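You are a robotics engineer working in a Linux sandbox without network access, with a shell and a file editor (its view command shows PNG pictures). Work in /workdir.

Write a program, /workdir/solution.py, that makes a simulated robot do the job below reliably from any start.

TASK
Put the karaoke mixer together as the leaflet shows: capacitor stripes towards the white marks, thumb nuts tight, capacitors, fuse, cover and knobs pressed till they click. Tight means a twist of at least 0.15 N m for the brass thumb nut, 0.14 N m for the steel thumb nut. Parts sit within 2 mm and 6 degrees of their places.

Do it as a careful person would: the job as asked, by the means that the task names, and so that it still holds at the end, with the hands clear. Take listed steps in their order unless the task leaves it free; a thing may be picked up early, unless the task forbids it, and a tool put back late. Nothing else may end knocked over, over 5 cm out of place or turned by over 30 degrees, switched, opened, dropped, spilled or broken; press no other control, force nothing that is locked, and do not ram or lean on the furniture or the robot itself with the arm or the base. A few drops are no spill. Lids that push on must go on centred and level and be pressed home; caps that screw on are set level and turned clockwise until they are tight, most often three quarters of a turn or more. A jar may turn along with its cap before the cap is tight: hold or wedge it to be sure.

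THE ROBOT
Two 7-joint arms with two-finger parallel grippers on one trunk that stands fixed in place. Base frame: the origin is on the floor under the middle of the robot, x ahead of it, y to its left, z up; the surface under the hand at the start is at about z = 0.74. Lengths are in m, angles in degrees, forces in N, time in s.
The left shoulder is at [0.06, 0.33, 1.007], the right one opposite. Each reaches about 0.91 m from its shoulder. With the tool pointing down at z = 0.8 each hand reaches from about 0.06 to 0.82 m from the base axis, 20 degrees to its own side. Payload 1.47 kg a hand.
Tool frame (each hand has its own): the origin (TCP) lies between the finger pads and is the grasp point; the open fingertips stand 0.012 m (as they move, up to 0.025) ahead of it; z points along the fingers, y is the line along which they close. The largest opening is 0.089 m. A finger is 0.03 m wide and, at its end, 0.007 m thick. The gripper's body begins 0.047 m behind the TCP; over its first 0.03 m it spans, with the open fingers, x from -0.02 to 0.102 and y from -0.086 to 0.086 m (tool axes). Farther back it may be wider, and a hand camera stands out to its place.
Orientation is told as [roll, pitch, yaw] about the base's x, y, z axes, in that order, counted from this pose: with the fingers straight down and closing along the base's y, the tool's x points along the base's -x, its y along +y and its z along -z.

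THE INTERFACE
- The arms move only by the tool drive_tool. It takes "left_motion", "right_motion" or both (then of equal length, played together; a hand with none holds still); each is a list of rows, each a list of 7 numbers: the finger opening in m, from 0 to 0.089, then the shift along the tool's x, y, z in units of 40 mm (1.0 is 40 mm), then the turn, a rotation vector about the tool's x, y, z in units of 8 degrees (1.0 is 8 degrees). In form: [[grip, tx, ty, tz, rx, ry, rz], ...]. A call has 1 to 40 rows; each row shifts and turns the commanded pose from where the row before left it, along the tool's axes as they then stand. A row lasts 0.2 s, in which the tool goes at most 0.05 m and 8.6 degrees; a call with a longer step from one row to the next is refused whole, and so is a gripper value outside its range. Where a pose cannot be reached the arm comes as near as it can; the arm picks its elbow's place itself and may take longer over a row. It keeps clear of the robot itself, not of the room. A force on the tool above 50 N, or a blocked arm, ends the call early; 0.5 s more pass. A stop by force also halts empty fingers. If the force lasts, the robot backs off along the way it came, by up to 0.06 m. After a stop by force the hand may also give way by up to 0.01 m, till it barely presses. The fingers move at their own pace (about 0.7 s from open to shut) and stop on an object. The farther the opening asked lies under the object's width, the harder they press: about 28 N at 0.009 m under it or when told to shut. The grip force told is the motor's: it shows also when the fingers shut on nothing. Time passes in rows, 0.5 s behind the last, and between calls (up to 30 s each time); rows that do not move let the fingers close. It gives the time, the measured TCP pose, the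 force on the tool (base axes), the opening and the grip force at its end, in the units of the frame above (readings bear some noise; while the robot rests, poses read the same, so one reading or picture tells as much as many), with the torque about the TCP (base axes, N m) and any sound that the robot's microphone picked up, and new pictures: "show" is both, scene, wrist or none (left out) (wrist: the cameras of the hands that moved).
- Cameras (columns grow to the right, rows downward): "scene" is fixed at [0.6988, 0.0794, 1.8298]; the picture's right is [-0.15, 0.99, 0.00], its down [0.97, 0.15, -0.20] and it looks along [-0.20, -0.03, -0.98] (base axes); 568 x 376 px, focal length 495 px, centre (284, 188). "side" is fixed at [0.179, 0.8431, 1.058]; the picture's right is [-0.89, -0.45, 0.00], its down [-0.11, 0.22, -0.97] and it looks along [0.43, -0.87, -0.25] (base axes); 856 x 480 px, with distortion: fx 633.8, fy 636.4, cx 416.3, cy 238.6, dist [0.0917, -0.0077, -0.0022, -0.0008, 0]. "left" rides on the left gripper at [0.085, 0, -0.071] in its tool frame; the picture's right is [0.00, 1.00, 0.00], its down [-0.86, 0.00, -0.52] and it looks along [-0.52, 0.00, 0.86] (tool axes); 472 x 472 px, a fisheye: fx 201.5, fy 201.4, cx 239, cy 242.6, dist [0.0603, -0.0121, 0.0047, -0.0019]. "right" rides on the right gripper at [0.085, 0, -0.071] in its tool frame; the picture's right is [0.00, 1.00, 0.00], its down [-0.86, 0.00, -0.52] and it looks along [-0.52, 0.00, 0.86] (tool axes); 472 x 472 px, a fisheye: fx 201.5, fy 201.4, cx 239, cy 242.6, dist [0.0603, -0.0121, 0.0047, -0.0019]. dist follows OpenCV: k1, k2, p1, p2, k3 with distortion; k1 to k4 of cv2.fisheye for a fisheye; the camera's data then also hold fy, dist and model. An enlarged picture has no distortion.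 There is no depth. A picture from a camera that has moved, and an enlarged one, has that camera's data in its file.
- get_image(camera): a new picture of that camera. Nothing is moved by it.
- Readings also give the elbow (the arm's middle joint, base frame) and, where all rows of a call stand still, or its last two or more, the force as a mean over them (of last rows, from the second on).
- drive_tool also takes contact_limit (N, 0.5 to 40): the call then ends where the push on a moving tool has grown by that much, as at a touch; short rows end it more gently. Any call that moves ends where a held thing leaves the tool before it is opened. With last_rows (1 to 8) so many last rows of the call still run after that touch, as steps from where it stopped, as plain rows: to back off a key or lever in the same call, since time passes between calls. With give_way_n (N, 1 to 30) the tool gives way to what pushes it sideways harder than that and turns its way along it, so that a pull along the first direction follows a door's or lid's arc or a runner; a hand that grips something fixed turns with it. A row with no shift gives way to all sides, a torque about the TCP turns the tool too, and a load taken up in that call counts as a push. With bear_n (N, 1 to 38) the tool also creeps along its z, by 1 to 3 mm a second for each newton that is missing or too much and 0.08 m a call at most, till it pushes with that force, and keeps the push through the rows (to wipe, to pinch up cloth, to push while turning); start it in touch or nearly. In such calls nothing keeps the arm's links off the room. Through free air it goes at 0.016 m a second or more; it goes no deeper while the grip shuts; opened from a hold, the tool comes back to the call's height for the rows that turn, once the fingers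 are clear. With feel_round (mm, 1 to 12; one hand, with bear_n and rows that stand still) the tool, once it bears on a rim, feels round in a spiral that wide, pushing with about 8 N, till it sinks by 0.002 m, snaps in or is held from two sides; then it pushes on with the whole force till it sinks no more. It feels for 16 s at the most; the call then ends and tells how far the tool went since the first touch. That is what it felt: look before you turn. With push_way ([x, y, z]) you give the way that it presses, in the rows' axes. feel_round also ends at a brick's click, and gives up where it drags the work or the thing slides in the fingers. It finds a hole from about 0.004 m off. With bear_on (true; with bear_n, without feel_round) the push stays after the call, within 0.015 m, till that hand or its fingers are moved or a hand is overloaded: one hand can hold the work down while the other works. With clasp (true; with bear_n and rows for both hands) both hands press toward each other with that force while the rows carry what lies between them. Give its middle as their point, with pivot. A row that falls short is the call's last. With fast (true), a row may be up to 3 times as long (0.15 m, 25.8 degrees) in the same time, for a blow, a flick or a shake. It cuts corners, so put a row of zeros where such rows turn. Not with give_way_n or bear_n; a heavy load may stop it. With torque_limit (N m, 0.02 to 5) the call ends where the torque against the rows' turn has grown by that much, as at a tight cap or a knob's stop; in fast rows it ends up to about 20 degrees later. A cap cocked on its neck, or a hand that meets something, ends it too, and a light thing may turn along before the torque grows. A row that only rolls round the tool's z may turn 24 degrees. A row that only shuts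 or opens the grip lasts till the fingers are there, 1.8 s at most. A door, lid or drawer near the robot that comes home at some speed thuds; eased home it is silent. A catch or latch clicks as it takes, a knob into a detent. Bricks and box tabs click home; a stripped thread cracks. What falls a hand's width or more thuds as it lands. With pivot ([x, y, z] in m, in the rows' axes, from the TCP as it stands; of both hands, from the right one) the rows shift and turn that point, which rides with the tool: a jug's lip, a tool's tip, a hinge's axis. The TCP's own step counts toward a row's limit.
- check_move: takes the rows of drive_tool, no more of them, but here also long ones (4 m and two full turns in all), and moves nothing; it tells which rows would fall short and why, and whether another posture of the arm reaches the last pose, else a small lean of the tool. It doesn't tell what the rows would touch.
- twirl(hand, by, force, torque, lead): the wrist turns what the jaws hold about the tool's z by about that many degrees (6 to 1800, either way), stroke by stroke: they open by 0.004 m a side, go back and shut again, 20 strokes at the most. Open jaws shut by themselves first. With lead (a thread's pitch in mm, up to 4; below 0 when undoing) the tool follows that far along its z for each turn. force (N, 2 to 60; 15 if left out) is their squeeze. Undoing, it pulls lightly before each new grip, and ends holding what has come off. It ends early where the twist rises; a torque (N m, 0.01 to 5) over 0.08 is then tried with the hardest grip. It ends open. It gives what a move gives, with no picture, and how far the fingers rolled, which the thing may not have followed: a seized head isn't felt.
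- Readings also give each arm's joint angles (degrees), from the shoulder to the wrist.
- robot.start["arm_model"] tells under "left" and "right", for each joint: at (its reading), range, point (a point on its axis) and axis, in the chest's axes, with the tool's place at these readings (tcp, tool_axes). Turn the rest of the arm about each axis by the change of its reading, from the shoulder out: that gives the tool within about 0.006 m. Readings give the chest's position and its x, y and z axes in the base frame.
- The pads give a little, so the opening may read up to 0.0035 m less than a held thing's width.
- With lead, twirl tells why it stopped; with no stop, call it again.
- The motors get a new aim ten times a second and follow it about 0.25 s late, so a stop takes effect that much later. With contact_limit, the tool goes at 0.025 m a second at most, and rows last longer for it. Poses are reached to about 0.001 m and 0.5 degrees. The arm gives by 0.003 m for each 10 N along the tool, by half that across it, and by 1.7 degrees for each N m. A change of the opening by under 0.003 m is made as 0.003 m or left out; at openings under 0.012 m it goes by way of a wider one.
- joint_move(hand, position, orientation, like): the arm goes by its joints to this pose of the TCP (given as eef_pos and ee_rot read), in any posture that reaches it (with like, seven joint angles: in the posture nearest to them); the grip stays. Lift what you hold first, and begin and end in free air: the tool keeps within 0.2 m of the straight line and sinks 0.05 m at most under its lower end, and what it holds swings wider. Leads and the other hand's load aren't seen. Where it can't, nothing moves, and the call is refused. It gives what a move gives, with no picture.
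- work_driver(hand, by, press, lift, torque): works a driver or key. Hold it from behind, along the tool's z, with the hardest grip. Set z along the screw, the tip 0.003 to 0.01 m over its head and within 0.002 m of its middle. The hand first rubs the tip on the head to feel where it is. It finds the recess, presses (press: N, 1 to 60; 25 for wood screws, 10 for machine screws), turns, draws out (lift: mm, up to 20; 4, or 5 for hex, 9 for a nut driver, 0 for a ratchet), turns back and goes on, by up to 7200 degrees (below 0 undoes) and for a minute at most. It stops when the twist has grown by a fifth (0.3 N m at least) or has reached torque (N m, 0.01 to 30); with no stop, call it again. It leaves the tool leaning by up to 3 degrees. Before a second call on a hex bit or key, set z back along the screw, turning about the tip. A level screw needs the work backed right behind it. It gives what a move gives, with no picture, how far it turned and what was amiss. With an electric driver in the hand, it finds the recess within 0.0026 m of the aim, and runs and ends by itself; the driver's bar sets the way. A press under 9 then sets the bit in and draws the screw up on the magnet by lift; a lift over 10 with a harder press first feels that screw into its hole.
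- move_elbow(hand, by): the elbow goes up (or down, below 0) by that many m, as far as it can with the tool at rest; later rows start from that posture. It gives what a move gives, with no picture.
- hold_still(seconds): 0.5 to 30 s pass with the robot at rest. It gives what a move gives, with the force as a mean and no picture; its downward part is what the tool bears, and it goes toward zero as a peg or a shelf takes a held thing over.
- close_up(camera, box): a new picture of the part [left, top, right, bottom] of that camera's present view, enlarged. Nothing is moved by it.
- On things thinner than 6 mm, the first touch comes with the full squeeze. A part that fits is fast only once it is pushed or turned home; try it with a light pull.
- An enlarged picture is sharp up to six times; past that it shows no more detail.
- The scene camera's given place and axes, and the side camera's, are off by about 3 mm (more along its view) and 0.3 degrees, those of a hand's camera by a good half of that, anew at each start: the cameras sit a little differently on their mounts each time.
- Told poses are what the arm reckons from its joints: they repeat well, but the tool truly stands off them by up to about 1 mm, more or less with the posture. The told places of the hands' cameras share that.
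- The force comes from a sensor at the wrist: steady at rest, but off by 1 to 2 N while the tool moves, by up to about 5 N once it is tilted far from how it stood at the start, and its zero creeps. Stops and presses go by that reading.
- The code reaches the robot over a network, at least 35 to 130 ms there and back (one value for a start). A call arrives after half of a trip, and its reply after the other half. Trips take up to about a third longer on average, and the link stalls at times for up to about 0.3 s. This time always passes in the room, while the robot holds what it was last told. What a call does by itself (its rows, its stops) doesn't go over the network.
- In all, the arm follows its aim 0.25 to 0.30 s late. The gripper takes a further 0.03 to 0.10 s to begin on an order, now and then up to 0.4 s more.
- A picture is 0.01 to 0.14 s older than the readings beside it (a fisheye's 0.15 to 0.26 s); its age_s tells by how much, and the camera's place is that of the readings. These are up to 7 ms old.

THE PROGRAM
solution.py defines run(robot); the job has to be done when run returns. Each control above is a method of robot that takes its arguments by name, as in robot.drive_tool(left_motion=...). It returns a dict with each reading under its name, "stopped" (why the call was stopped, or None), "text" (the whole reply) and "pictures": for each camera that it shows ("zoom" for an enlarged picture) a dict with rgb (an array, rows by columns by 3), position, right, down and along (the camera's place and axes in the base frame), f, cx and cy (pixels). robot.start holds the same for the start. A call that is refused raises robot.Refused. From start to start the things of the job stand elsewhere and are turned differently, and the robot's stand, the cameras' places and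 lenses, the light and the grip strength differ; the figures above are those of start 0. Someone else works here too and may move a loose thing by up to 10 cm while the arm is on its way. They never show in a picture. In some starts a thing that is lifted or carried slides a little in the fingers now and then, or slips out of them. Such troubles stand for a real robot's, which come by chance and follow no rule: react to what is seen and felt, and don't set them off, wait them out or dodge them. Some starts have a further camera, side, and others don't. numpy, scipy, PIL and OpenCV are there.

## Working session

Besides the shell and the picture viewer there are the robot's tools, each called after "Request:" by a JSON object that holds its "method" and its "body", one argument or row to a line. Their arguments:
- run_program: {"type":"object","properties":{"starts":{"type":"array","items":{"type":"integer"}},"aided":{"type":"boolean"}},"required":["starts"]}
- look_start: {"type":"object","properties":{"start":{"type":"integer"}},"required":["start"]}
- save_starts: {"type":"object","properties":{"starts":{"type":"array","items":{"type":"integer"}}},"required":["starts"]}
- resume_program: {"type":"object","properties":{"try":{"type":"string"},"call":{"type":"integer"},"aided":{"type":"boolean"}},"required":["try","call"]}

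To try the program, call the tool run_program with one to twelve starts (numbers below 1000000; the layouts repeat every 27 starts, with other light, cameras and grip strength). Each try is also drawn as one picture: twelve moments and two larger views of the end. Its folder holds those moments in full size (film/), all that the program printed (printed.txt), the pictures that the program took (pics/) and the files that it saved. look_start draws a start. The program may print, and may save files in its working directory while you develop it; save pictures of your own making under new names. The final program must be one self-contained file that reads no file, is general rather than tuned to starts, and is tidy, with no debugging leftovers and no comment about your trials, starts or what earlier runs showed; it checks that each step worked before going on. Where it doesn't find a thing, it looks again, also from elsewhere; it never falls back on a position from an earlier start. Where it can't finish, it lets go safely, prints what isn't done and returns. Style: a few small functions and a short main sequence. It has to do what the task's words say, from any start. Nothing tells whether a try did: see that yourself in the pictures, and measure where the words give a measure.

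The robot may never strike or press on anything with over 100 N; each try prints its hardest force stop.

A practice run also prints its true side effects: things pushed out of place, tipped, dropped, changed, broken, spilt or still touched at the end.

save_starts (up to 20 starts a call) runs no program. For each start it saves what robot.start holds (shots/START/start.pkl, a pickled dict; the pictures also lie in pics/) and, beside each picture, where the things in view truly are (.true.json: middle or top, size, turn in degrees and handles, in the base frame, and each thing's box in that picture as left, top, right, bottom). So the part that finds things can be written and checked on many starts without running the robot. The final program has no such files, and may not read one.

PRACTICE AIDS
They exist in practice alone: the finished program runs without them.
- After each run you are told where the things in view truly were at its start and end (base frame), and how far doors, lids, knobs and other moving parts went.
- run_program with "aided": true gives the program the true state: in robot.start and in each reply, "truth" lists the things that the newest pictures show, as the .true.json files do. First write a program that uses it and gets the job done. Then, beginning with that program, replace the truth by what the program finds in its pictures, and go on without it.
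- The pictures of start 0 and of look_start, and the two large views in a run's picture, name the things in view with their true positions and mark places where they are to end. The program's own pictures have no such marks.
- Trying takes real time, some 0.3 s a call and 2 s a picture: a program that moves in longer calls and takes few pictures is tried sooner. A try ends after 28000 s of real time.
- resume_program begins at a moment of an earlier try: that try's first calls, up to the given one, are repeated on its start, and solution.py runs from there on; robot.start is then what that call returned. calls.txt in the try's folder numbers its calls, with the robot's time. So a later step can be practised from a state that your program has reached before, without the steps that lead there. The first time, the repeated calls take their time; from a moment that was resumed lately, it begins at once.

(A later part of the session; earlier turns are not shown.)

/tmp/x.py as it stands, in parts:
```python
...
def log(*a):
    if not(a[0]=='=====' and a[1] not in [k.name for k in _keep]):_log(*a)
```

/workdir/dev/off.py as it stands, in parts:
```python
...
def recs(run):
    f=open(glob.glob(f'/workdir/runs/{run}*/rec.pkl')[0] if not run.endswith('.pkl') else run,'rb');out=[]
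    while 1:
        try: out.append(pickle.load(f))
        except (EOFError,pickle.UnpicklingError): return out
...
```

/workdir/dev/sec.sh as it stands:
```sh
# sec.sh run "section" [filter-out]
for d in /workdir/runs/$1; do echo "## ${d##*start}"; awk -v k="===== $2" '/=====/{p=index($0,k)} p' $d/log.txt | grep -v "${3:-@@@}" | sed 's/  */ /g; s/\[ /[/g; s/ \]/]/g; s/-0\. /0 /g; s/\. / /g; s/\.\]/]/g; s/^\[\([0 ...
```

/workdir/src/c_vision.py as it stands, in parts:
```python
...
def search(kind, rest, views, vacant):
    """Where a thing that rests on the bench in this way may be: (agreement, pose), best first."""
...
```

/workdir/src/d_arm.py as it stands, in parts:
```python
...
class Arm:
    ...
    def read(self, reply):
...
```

```bash
cd /workdir && cat dev/rec.py dev/off.py dev/calls.py dev/pics.py dev/tp.py; ls runs | tail -30; ls dev pics | head -80; df -h . | tail -1
```

```text
import pickle,sys,time
np.set_printoptions(precision=1,suppress=True,linewidth=170,legacy='1.25')
class Rec:
    def __init__(s,robot):
        global REC
        REC=s;s.r=robot;s.start=robot.start;s.Refused=robot.Refused;s.f=open('rec.pkl','wb');s.n=0;s.t=robot.start.get('time_s',0);s.truth=robot.start.get('truth');s.last=robot.start
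        pickle.dump(('start',{},dict(robot.start)),s.f)
    def __getattr__(s,name):
        if name.startswith('__'): raise AttributeError(name)
        def call(**k):
            r=getattr(s.r,name)(**k);s.n+=1;s.t=r.get('time_s',s.t);s.last=r
            if r.get('truth'):s.truth=r['truth']
            pickle.dump((name,k,dict(r)),s.f);s.f.flush()
            ls=[l[:110] for l in r['text'].split('\n') if not l.startswith(('time','left_','right_','chest','left joints','right joints','stops so far')) and 'changed by as much' not in l and 'mean' not in l]
            if ls and name not in('close_up','get_image'): log('   >',name,'|'.join(ls))
            return r
        return call
def log(*a): print(f'[{REC.n} {REC.t:.0f}]',*a)
sys.stdout=open('log.txt','w',buffering=1)
def save(b):
    pickle.dump(([(t.kind.name,t.pose) for t in b.things],b.clutter,[a.correction for a in b.arms],len(b.todo),[a.opening for a in b.arms]),open(f'state{REC.n:04d}.pkl','wb'));return ''
import pickle,glob,sys,time
def src():
    return ''.join(open(f).read() for f in sorted(glob.glob('/workdir/src/*.py')))
exec(src())
np.set_printoptions(precision=2,suppress=True,linewidth=170)
def recs(run):
    f=open(glob.glob(f'/workdir/runs/{run}*/rec.pkl')[0] if not run.endswith('.pkl') else run,'rb');out=[]
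    while 1:
        try: out.append(pickle.load(f))
        except (EOFError,pickle.UnpicklingError): return out
def mont(ims,cols,sc=1,out='/workdir/pics/m.png'):
    h=max(i.shape[0] for i in ims);w=max(i.shape[1] for i in ims)
    ims=[np.pad(i,((0,h-i.shape[0]),(0,w-i.shape[1]),(0,0))) for i in ims]
    ims=[cv2.resize(i,None,fx=sc,fy=sc,interpolation=cv2.INTER_AREA) for i in ims]
    while len(ims)%cols: ims.append(ims[0]*0)
    cv2.imwrite(out,np.vstack([np.hstack(ims[i:i+cols]) for i in range(0,len(ims),cols)]))
def bgr(rgb): return np.ascontiguousarray(np.clip(rgb,0,255)[...,::-1].astype(np.uint8))
def draw(v,bodies,im=None,col=(0,0,255),sp=1.5):
    im=bgr(v.rgb) if im is None else im
    for S,T in bodies:
        for u in v.project(apply(T,outline(S,apply(inverse(T),v.eye),sp)[0])): cv2.circle(im,tuple((u*16).astype(int)),11,col,-1,cv2.LINE_AA,4)
    return im
def ray(pic,u,v):
    T=camera_pose(pic);return T[:3,3],T[:3,:3]@[(u-pic['cx'])/pic['f'],(v-pic['cy'])/pic['f'],1]
def onz(pic,u,v,z=740):
    e,d=ray(pic,u,v);return e+d*(z-e[2])/d[2]
class Fake:
    def __init__(s,R): s.R=R;s.start=R[0][2]
    def close_up(s,**k): return s.q.pop(0)
def survey_views(run):
    R=recs(run);f=Fake(R);out=[];extra=[]
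    for n in('left','right'):
        a=Arm(f,n);L=[]
        for name,k,r in R[1:]:
            if name=='drive_tool': a.read(r)
            if name=='close_up' and k['camera']==n: L.append((r,a.pose.copy()))
        vs=[View(r['pictures']['zoom'],a.correction,[(hand(a.width),p)]) for r,p in L];out+=vs[-6:-2];extra.append((a,vs[:-6],vs[-2:]))
    T={}
    for r in R:
        for t in r[2].get('truth') or []: T[t['name'],tuple(t['centre'])]=t
    return out,list(T.values()),extra
def true_of(kind,T): return [t for t in T if t['name'].endswith(kind.name)]
def cal(vs,T,ex,far=False):
    t=true_of(CHASSIS,T)[0];C=shift(*np.multiply(t['centre'][:2],1e3),740)@turn(z=t['yaw']);out=[]
    for i,(a,v,_) in enumerate(ex):
        X,C2=calibrate(C,v);out.append(np.r_[X[:3,3],turn_of(X),C2[:2,3]-C[:2,3],turn_of(C2@inverse(C))[2],[agreement(CHASSIS.solids,'green',C2,[u])[0] for u in v]])
        for u in vs[4*i:4*i+4]:u.correct(X)
    return out
def log(*a):
    if VERBOSE: print(*a)
VERBOSE=0
KINDS={k.name:k for k in list(globals().values()) if isinstance(k,Kind)}
def bench_from(state,start=None):
    start=start or pickle.load(open('/workdir/shots/0/start.pkl','rb'))
    b=Bench(Fake([('start',{},start)]));b.things=[Thing(KINDS[n],p) for n,p in state[0]];b.clutter=state[1]
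    L=[t for t in b.things if t.kind is LEAFLET][0];b.backdrop=[(SHEET,L.pose),(WALL+BRINK,L.pose@turn(x=-75))]
    for a in b.arms:a.pose=a.home.copy();a.roll=a.roll_at(a.pose)
    return b
def mapim(b):
    h=relief(b.bodies());im=cv2.applyColorMap(np.uint8(np.clip(h*4+30*(h>0),0,255)),cv2.COLORMAP_VIRIDIS);im[b.clutter>0]=(0,0,255);return im[150:850,100:1500][::-1,::-1].copy()
import functools,os
RR=functools.cache(recs)
def state(run,n):
    d=glob.glob(f'/workdir/runs/{run}*')[0];fs=[f for f in sorted(glob.glob(d+'/state*.pkl'))];fs=[f for f in fs if int(f[-8:-4])<=n] or fs[:1]
    return pickle.load(open(fs[-1],'rb'))
def arm_at(run,n,name=None):
    R=RR(run);name=name or R[n][1]['camera'];a=Arm(Fake(R),name)
    a.read([r for _,_,r in R[:n+1] if name+'_eef_pos' in r][-1]);a.correction=state(run,n)[2][name=='right'];return a
def view_at(run,n):
    a=arm_at(run,n);return View(RR(run)[n][2]['pictures']['zoom'],a.correction,[(hand(a.width),a.pose)])
def pic(run,n):
    im=bgr(RR(run)[n][2]['pictures']['zoom']['rgb']);cv2.putText(im,f'{run[-3:]}:{n}',(2,16),0,.6,(0,255,255),1);return im
def mixer_at(run,n,views,fitted=()):
    P=state(run,n)[0][0][1];K=replace(CHASSIS,solids=CHASSIS.solids+[x._replace(middle=tuple(np.add(x.middle,st.seat))) for st in fitted for x in st.kind.solids])
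    q,P=sharpen(K,P,views,5,2);return K,P,fit(K.solids,P,views,(3,3,2,.01,.01,2))
def zoomed(v,bodies,c,half,size=378):
    u=v.project(c);k=size/(2*half/v.pixel_size(c));w=copy(v);M=np.array([[k,0,size/2-k*u[0]],[0,k,size/2-k*u[1]]])
    w.rgb=cv2.warpAffine(v.rgb,M,(size,size),flags=cv2.INTER_CUBIC);w.matrix=v.matrix@np.vstack([M,[0,0,1]]).T
    return draw(w,bodies,bgr(255*(np.clip(w.rgb,0,255)/255)**.6),sp=1.2)
exec(open('/workdir/dev/off.py').read())
R=recs(sys.argv[1]);a,b=int(sys.argv[2]),int(sys.argv[3])
for i,(n,k,r) in list(enumerate(R))[a:b+1]:
    if n in('close_up','hold_still'):continue
    h=k.get('hand') or ('left' if 'left_motion' in k else 'right');m=k.get(h+'_motion',[[0]*7])
    print(i,n[:5],h[0],len(m),round(m[0][0]*1e3),{x:y for x,y in k.items() if 'motion' not in x and x not in('push_way','hand')} or '',r['time_s'],np.multiply(r[h+'_eef_pos'],1e3),r[h+'_ee_rot'],round(r[h+'_gripper_width']*1e3,1),r[h+'_finger_force'],*([np.int32(r[h+'_joint angles'])] if 'j' in sys.argv[4:] else [r[h+'_force']]))
exec(open('/workdir/dev/off.py').read())
ims=[pic(f'{sys.argv[1]}_start{a.split(":")[0]}',int(n)) for a in sys.argv[4:] for n in a.split(':')[1].split(',')]
mont(ims,int(sys.argv[2]),float(sys.argv[3]))
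exec(open('/workdir/dev/off.py').read())
for s in sys.argv[1:]:
    b=bench_from(pickle.load(open(f'/workdir/dev/st/{s}.pkl','rb')));txt=f'{s}:';t0=time.time()
    p=pull_plan(b)
    if p: txt+=f' PULL{(p.goal-b.mixer.pose)[:2,3]} {p.cost:.0f}';b.mixer.pose=p.goal
    for st in STEPS:
        txt+=' '+st.kind.name[:3]
        try: part=[t for t in b.things if t.kind is st.kind][-1]
        except IndexError: txt+='?';continue
        for _ in range(3):
            try:p=choose(b,part,st)
            except Setback: txt+='NONE';break
            txt+=f'{p.arm.name[0].upper()}{p.cost:.0f}'
            if p.direct:break
            part.pose=p.goal;txt+='>'
        b.things.remove(part)
        b.mixer.kind=replace(b.mixer.kind,solids=b.mixer.kind.solids+[x._replace(middle=tuple(np.add(x.middle,st.seat))) for x in st.kind.solids])
    print(txt,f'{time.time()-t0:.0f}s',flush=True)
010_start0
010_start27
011_start27
012_start108
013_start0
014_start109
014_start110
014_start111
014_start112
014_start113
014_start114
014_start115
014_start116
014_start117
014_start118
014_start119
014_start120
015_start0
015_start109
015_start117
015_start122
016_start117
017_start121
017_start122
017_start123
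017_start124
017_start125
017_start126
017_start128
017_start130
dev:
D7.pkl
D8.pkl
__pycache__
arm0.py
ba.py
ba2.py
ba3.py
ba4.py
ba5.py
build.sh
calls.py
lib.py
mk.py
models0.py
mont.py
off.py
ortho.py
pics.py
rec.py
rimfit.py
sec.sh
src_v0
st
sub.py
t1.py
table.py
tf.py
tf.sh
tp.py

pics:
hand.png
leaf.png
m.png
m2.png
/dev/vda        252G  3.1G   79G   4% /
```

View /workdir/start0/pics/000_scene.png

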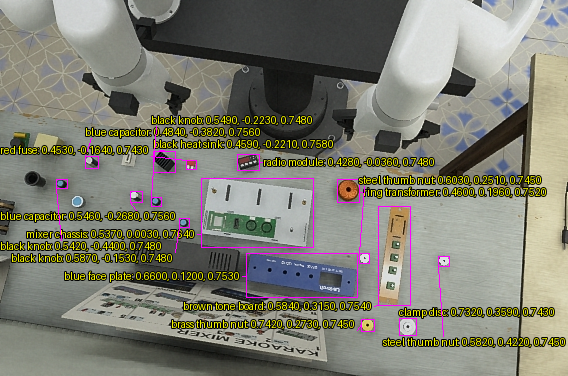

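View /workdir/pics/leaf.png

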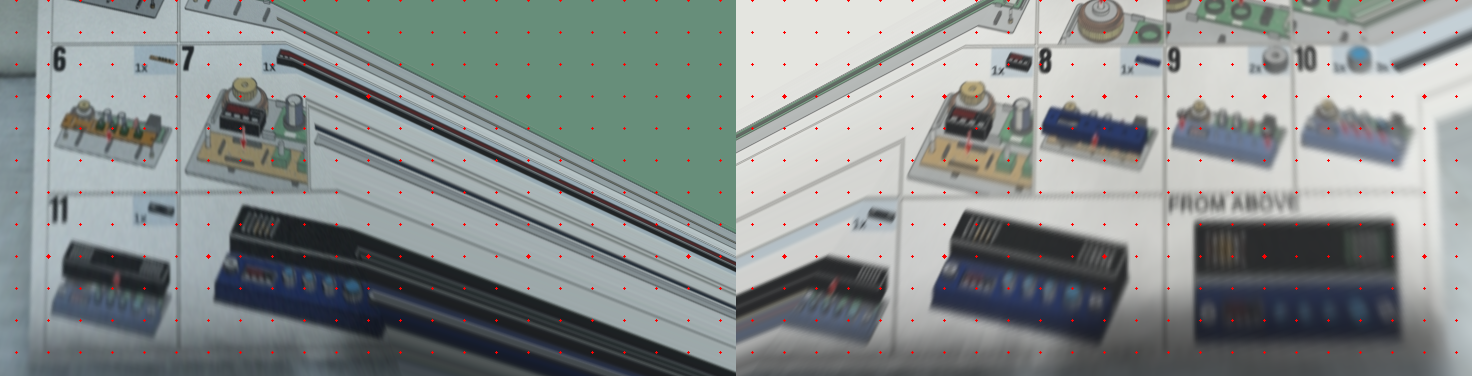

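```bash
cd /workdir && sh dev/sec.sh '017_start12[246]' "fuse" "elbow" | head -120
```

```text
## 122
92 ===== fuse 
92 plan right 39.2 [695 -35 742.8] yaw 145 -120 lean [-4.5 -6.6] 28
95 inspect fuse 0.89 [0 -0.7 -0] -1.0
95 plan right 38.3 [695 -35 742.8] yaw 144 -120 lean [-4.7 -6.5] 28
97 at pick [0.2 -0.3 1]
98 gripped 19.4 19
102 lowered [0.3 0.5 3.8]
104 ===== fuse 
104 plan right 7.8 direct yaw -120 -70 lean [55.4 -32] 28
107 inspect fuse 0.89 [0.9 2.9 -0] 0.4
107 plan right 6.9 direct yaw -120 -70 lean [55.7 -31.6] 28
109 at pick [-0.8 -0.2 -0.1]
110 gripped 18.6 19
116 in hand [-1.4 0 0] [0 0 -0] 0.53 18.6
116 mixer 0.62 [0.7 -1 0] -0.0 [-0.1 0.4 0.4]
118 lowered [0.6 0.4 6.2]
119 bore [543.7 -65.8 791.3] [-4.4, -2.5, 12.5]
120 eased [543.6 -66.1 791.8] [0.7, -0.5, 1.2]
120 pushed False [0.7 0.3 6]
126 mixer 0.63 [-0.4 0.7 -0] -0.1 [0.2 -0.4 -0.4]
126 CHECK fuse [0 0.1 0.6] [0 0 -0.2] 0.17
129 lowered [0.7 0 -2.4]
130 bore [551.9 -87.2 784.9] [-12.8, -6.8, 31.0]
131 eased [550.9 -87.4 785.1] [0.3, -0.2, 0.5]
131 top press False -12.500013689281673
136 mixer 0.62 [0 0.2 -0] 0.1 [0 -0.1 -0.3]
136 CHECK fuse [0 -0.1 0.3] [0 0 -0.3] 0.26
## 124
96 ===== fuse 
96 plan right 45.4 [590 105 742.8] yaw -170 -30 lean [-2.5 14.8] 28
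99 inspect fuse 0.86 [-1.2 0.1 -0] 0.1
99 plan right 45.9 [590 105 742.8] yaw -170 -30 lean [-3.7 21.7] 28
101 at pick [0.1 0.3 1.3]
102 gripped 18.7 19
105 lowered [0.5 0.7 3.9]
107 ===== fuse 
107 plan right 15.3 direct yaw 150 90 lean [-28 -48.5] 28
110 inspect fuse 0.91 [1.7 0.7 -0] -0.4
110 plan right 14.3 direct yaw 150 90 lean [-28.3 -48.3] 28
112 at pick [-0.8 0.3 0.3]
113 gripped 18.7 19
118 in hand [-1.5 0 -0] [0 0 0] 0.72 18.7
118 mixer 0.59 [-0.4 -0.6 -0] -0.1 [0 0.6 -0.6]
120 lowered [0.6 0.4 6.5]
121 bore [603.3 -183.5 787.3] [-5.5, -2.1, 12.1]
122 eased [603.3 -182.9 787.8] [-0.3, -0.3, 1.2]
122 pushed False [1 0.6 6.4]
128 mixer 0.59 [0.1 0.8 -0] 0.1 [0 0.6 -0.6]
128 CHECK fuse [0 0 0.2] [0 0 0.2] 0.22
130 lowered [-0.4 0.2 -1.5]
131 bore [603.4 -156 784.8] [-14.8, -3.2, 31.8]
132 eased [602.1 -158 784.9] [0.1, 0.2, 0.7]
132 top press False -12.699861365929905
137 mixer 0.62 [0.4 0 -0] -0.0 [0 0.1 -0.2]
137 CHECK fuse [0 -0.1 0.5] [0 0 -0.1] 0.25
## 126
92 ===== fuse 
92 plan right 58.9 [590 -210 742.8] yaw -125 90 lean [48.9 -34.7] 28
96 inspect fuse 0.9 [0 -1.3 -0] -0.6
96 plan right 54.2 [590 -210 742.8] yaw -126 90 lean [45.3 -32.9] 28
98 at pick [-0.4 0.5 -0.5]
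99 gripped 18.8 19
102 lowered [0.3 0 3.7]
104 ===== fuse 
104 plan right 15.7 direct yaw -90 90 lean [56 -0] 28
108 inspect fuse 0.86 [-0.1 0.6 -0] 0.4
108 plan right 14.5 direct yaw -90 90 lean [56 0.4] 28
110 at pick [-0.5 0.4 -0.3]
111 gripped 18.8 19
117 in hand [-1.5 0 -0] [0 0 0] 0.68 18.8
117 mixer 0.57 [-0.1 0.3 0] -0.1 [0 -0.3 0.3]
119 lowered [1.2 0.3 7.2]
120 bore [626.5 -103.1 787.5] [-4.3, -1.7, 12.8]
121 eased [625.9 -102.9 788.5] [1.8, 1.5, 1.5]
121 pushed False [1.2 0.2 6.2]
127 mixer 0.59 [0.3 0.4 0] 0.0 [0 -0.1 0]
127 CHECK fuse [0 0.1 -0.9] [0 0 -0.3] 0.16
129 lowered [0.1 0.2 -2.3]
130 bore [626.1 -76.4 787.6] [-14.8, -5.7, 32.0]
131 eased [624.5 -77.4 788.5] [0.0, -0.6, 2.1]
131 top press False -9.100161256673118
136 mixer 0.59 [0 -0.9 0] -0.1 [0 0 -0]
136 CHECK fuse [0 -0.1 0.7] [0 0 -0.1] 0.26
```

```bash
cd /workdir && cat runs/01[57]*/log.txt | grep '   >' | sed 's/^\[[0-9 ]*\] *> //; s/[0-9.-]\+/N/g' | tr '|' '\n' | sed 's/^drive_tool //; s/^twirl //' | sort | uniq -c | sort -rn | cut -c1-150 | head -30
python3 - <<'X'
import glob,re,collections
D=collections.defaultdict(list)
for f in sorted(glob.glob('/workdir/runs/01[57]*/log.txt')):
    k=None;prev=''
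    for l in open(f):
        if '=====' in l:k=l.split('=====')[1].strip()
        if '   >' in l: continue
        m=re.search(r'(lowered|pushed \w+|felt \w*|in hand) ?\[([^\]]*)\]',l)
        if m and (m[1]!='lowered' or 'mixer' in prev): D[k,m[1]].append(float(m[2].split()[2 if m[1]!='in hand' else 0]))
        prev=l
for k in sorted(D):print(k,D[k])
X
```

```text
     46 move_elbow right hand out of reach, approached as far as the arm can: row N
     28 move_elbow left hand out of reach, approached as far as the arm can: row N
     26 heard: snap
     16 strokes: N
     16 fingers rolled: N
      7 right hand out of reach, approached as far as the arm can: row N (row N: joint N at its end (N is at the shoul
      5 the right tool went since the first touch: [N, N, N]
      4 stopped: the twist at the wrist rose to the torque asked for
      4 stopped in row N (right hand): it sank and bears again, or is held from two sides; the commanded pose is now 
      2 the left tool went since the first touch: [N, N, N]
      2 right hand out of reach, approached as far as the arm can: row N (row N: the arm is stretched; short by N 
      1 stopped in row N (left hand): the held thing left the tool; the commanded pose is now the measured one
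      1 right hand out of reach, approached as far as the arm can: row N (row N: joint N at its end (N is at the sho
('black knob', 'felt False') [-3.4]
('black knob', 'in hand') [-0.8, -0.8, -1.5, -0.0, -0.4, -0.5, -0.5, -0.3, -0.2]
('black knob', 'lowered') [8.1, 1.5, 7.8, 1.4, 7.2, 7.0, 0.8, 1.6, 8.4]
('black knob', 'pushed False') [-3.6]
('black knob', 'pushed True') [-3.8, -3.9, -3.8, -3.0, -4.1, -3.9, -3.7, -4.5]
('brass thumb nut', 'in hand') [-0.3, -0.4, -1.2, -1.0]
('brass thumb nut', 'lowered') [6.4, 6.0, 6.1, 4.9]
('capacitor', 'in hand') [-0.5, -0.4, 1.2, -2.3, 0.1, -0.1, -0.8, -1.7, -0.5, -0.5, 0.3, 0.6, -0.9]
('capacitor', 'lowered') [7.2, 7.9, 8.0, 7.8, 8.4, 8.1, 8.4, 6.8, 7.0, 8.7, 6.9, 7.9, 7.4]
('capacitor', 'pushed True') [-3.5, -6.0, -1.6, -6.9, -4.7, -5.0, -3.2, -7.1, -6.7, -4.7, -7.5, -2.7, -2.4]
('clamp disc', 'in hand') [-0.2, -0.3, 0.3, 0.2]
('clamp disc', 'lowered') [0.5, 0.1, -0.3, 0.1]
('cover', 'in hand') [-0.4, 0.6, 0.9, 0.5]
('face plate', 'felt ') [0.5]
('face plate', 'in hand') [-0.1, 0.4, -0.3]
('face plate', 'lowered') [0.2, 0.3, 12.4]
('fuse', 'in hand') [-1.4, -1.5, -1.5, -1.7, -0.3]
('fuse', 'lowered') [6.2, 6.5, 7.2, 6.8, 6.9]
('fuse', 'pushed False') [6.0, 6.4, 6.2, 3.9, 6.1]
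('heat sink', 'felt ') [1.1, 0.2]
('heat sink', 'in hand') [-0.3, 0.7, -0.3, -0.1]
('heat sink', 'lowered') [5.1, 0.8, 4.4, 0.6]
('radio module', 'felt ') [-0.6, 0.1, 0.4]
('radio module', 'in hand') [0.4, 0.4, -0.2]
('radio module', 'lowered') [3.2, 3.3, 4.0]
('silver knob', 'in hand') [-1.4, 0.1, 0.1]
('silver knob', 'lowered') [8.8, 1.8, 8.6]
('silver knob', 'pushed True') [-2.5, -3.4, -3.2]
('tone board', 'in hand') [0.2, 0.1, 0.4]
('tone board', 'lowered') [-0.3, -0.0, 0.0]
('transformer', 'in hand') [0.7, 0.6, -0.0, 0.3]
('transformer', 'lowered') [0.8, 0.6, 0.3, 0.2]
```

```bash
cd /workdir && python3 - <<'X'
exec(open('dev/off.py').read())
R=recs('017_start122')
print([k for k in R[0][2]])
for n,k,r in R:
    if 'heard' in r.get('text',''): print({a:b for a,b in r.items() if a not in('truth','pictures') and not a.startswith(('left','right','chest'))});break
print('snap' in R[0][2]['text'],'click' in R[0][2]['text'])
X
python3 dev/tp.py 9 12
```

```text
['stopped', 'text', 'time_s', 'left_eef_pos', 'left_ee_rot', 'left_force', 'left_moment', 'left_gripper_width', 'left_finger_force', 'left_joint angles', 'left_elbow', 'right_eef_pos', 'right_ee_rot', 'right_force', 'right_moment', 'right_gripper_width', 'right_finger_force', 'right_joint angles', 'right_elbow', 'chest position', 'chest axes', 'truth', 'pictures', 'arm_model']
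{'stopped': None, 'text': "time_s: 143.3\nleft_eef_pos: [0.3982, 0.4199, 0.9498]\nleft_ee_rot: [-0.1, 0.0, 45.2]\nleft_force: [0.3, -0.4, -0.3]\nleft_mean force: [0.17, -0.44, -0.38]\nleft_moment: [0.06, 0.05, -0.01]\nleft_gripper_width: 0.0889\nleft_finger_force: 0.0\nleft_joint angles: [17.6, -25.7, -29.6, 141.5, -14.0, 61.9, -137.7]\nleft_elbow: [-0.0141, 0.3811, 1.291]\nright_eef_pos: [0.5761, -0.1522, 0.7836]\nright_ee_rot: [-0.1, 0.2, 154.9]\nright_force: [-9.2, -3.8, 22.5]\nright_mean force: [-7.88, -3.04, 17.55]\nright_moment: [-0.1, 0.3, 0.02]\nright_gripper_width: 0.0179\nright_finger_force: 24.2\nright_joint angles: [57.6, 37.8, -42.9, 108.7, 34.6, 47.1, 21.3]\nright_elbow: [0.203, -0.172, 1.215]\nright joints allow a turn about the tool's z of: [170.0, -250.0]\nchest position: [-0.0006, 0.0, 1.007]\nchest axes: [[1.0, 0.0, 0.0006], [0.0, 1.0, 0.0], [-0.0006, 0.0, 1.0]]\nheard: snap", 'time_s': 143.3, 'heard': 'snap'}
False False
9: PULL[-21.  35.] 4 traL2 claL33>L4 braL2 capR10 capR12 fusR38>R13 heaR7 tonL2 radR5 facL19 steL18 steL33>R2 silR6 blaR96 blaR3 blaR12 covR57>L8 22s
12: traR4 claL6 braL27>R4 capR2 capR2 fusR46>R15 heaR12 tonNONE radR2 facL20 steL2 steL24>R1 silR1 blaR3 blaR3 blaR4 covR9 8s
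```

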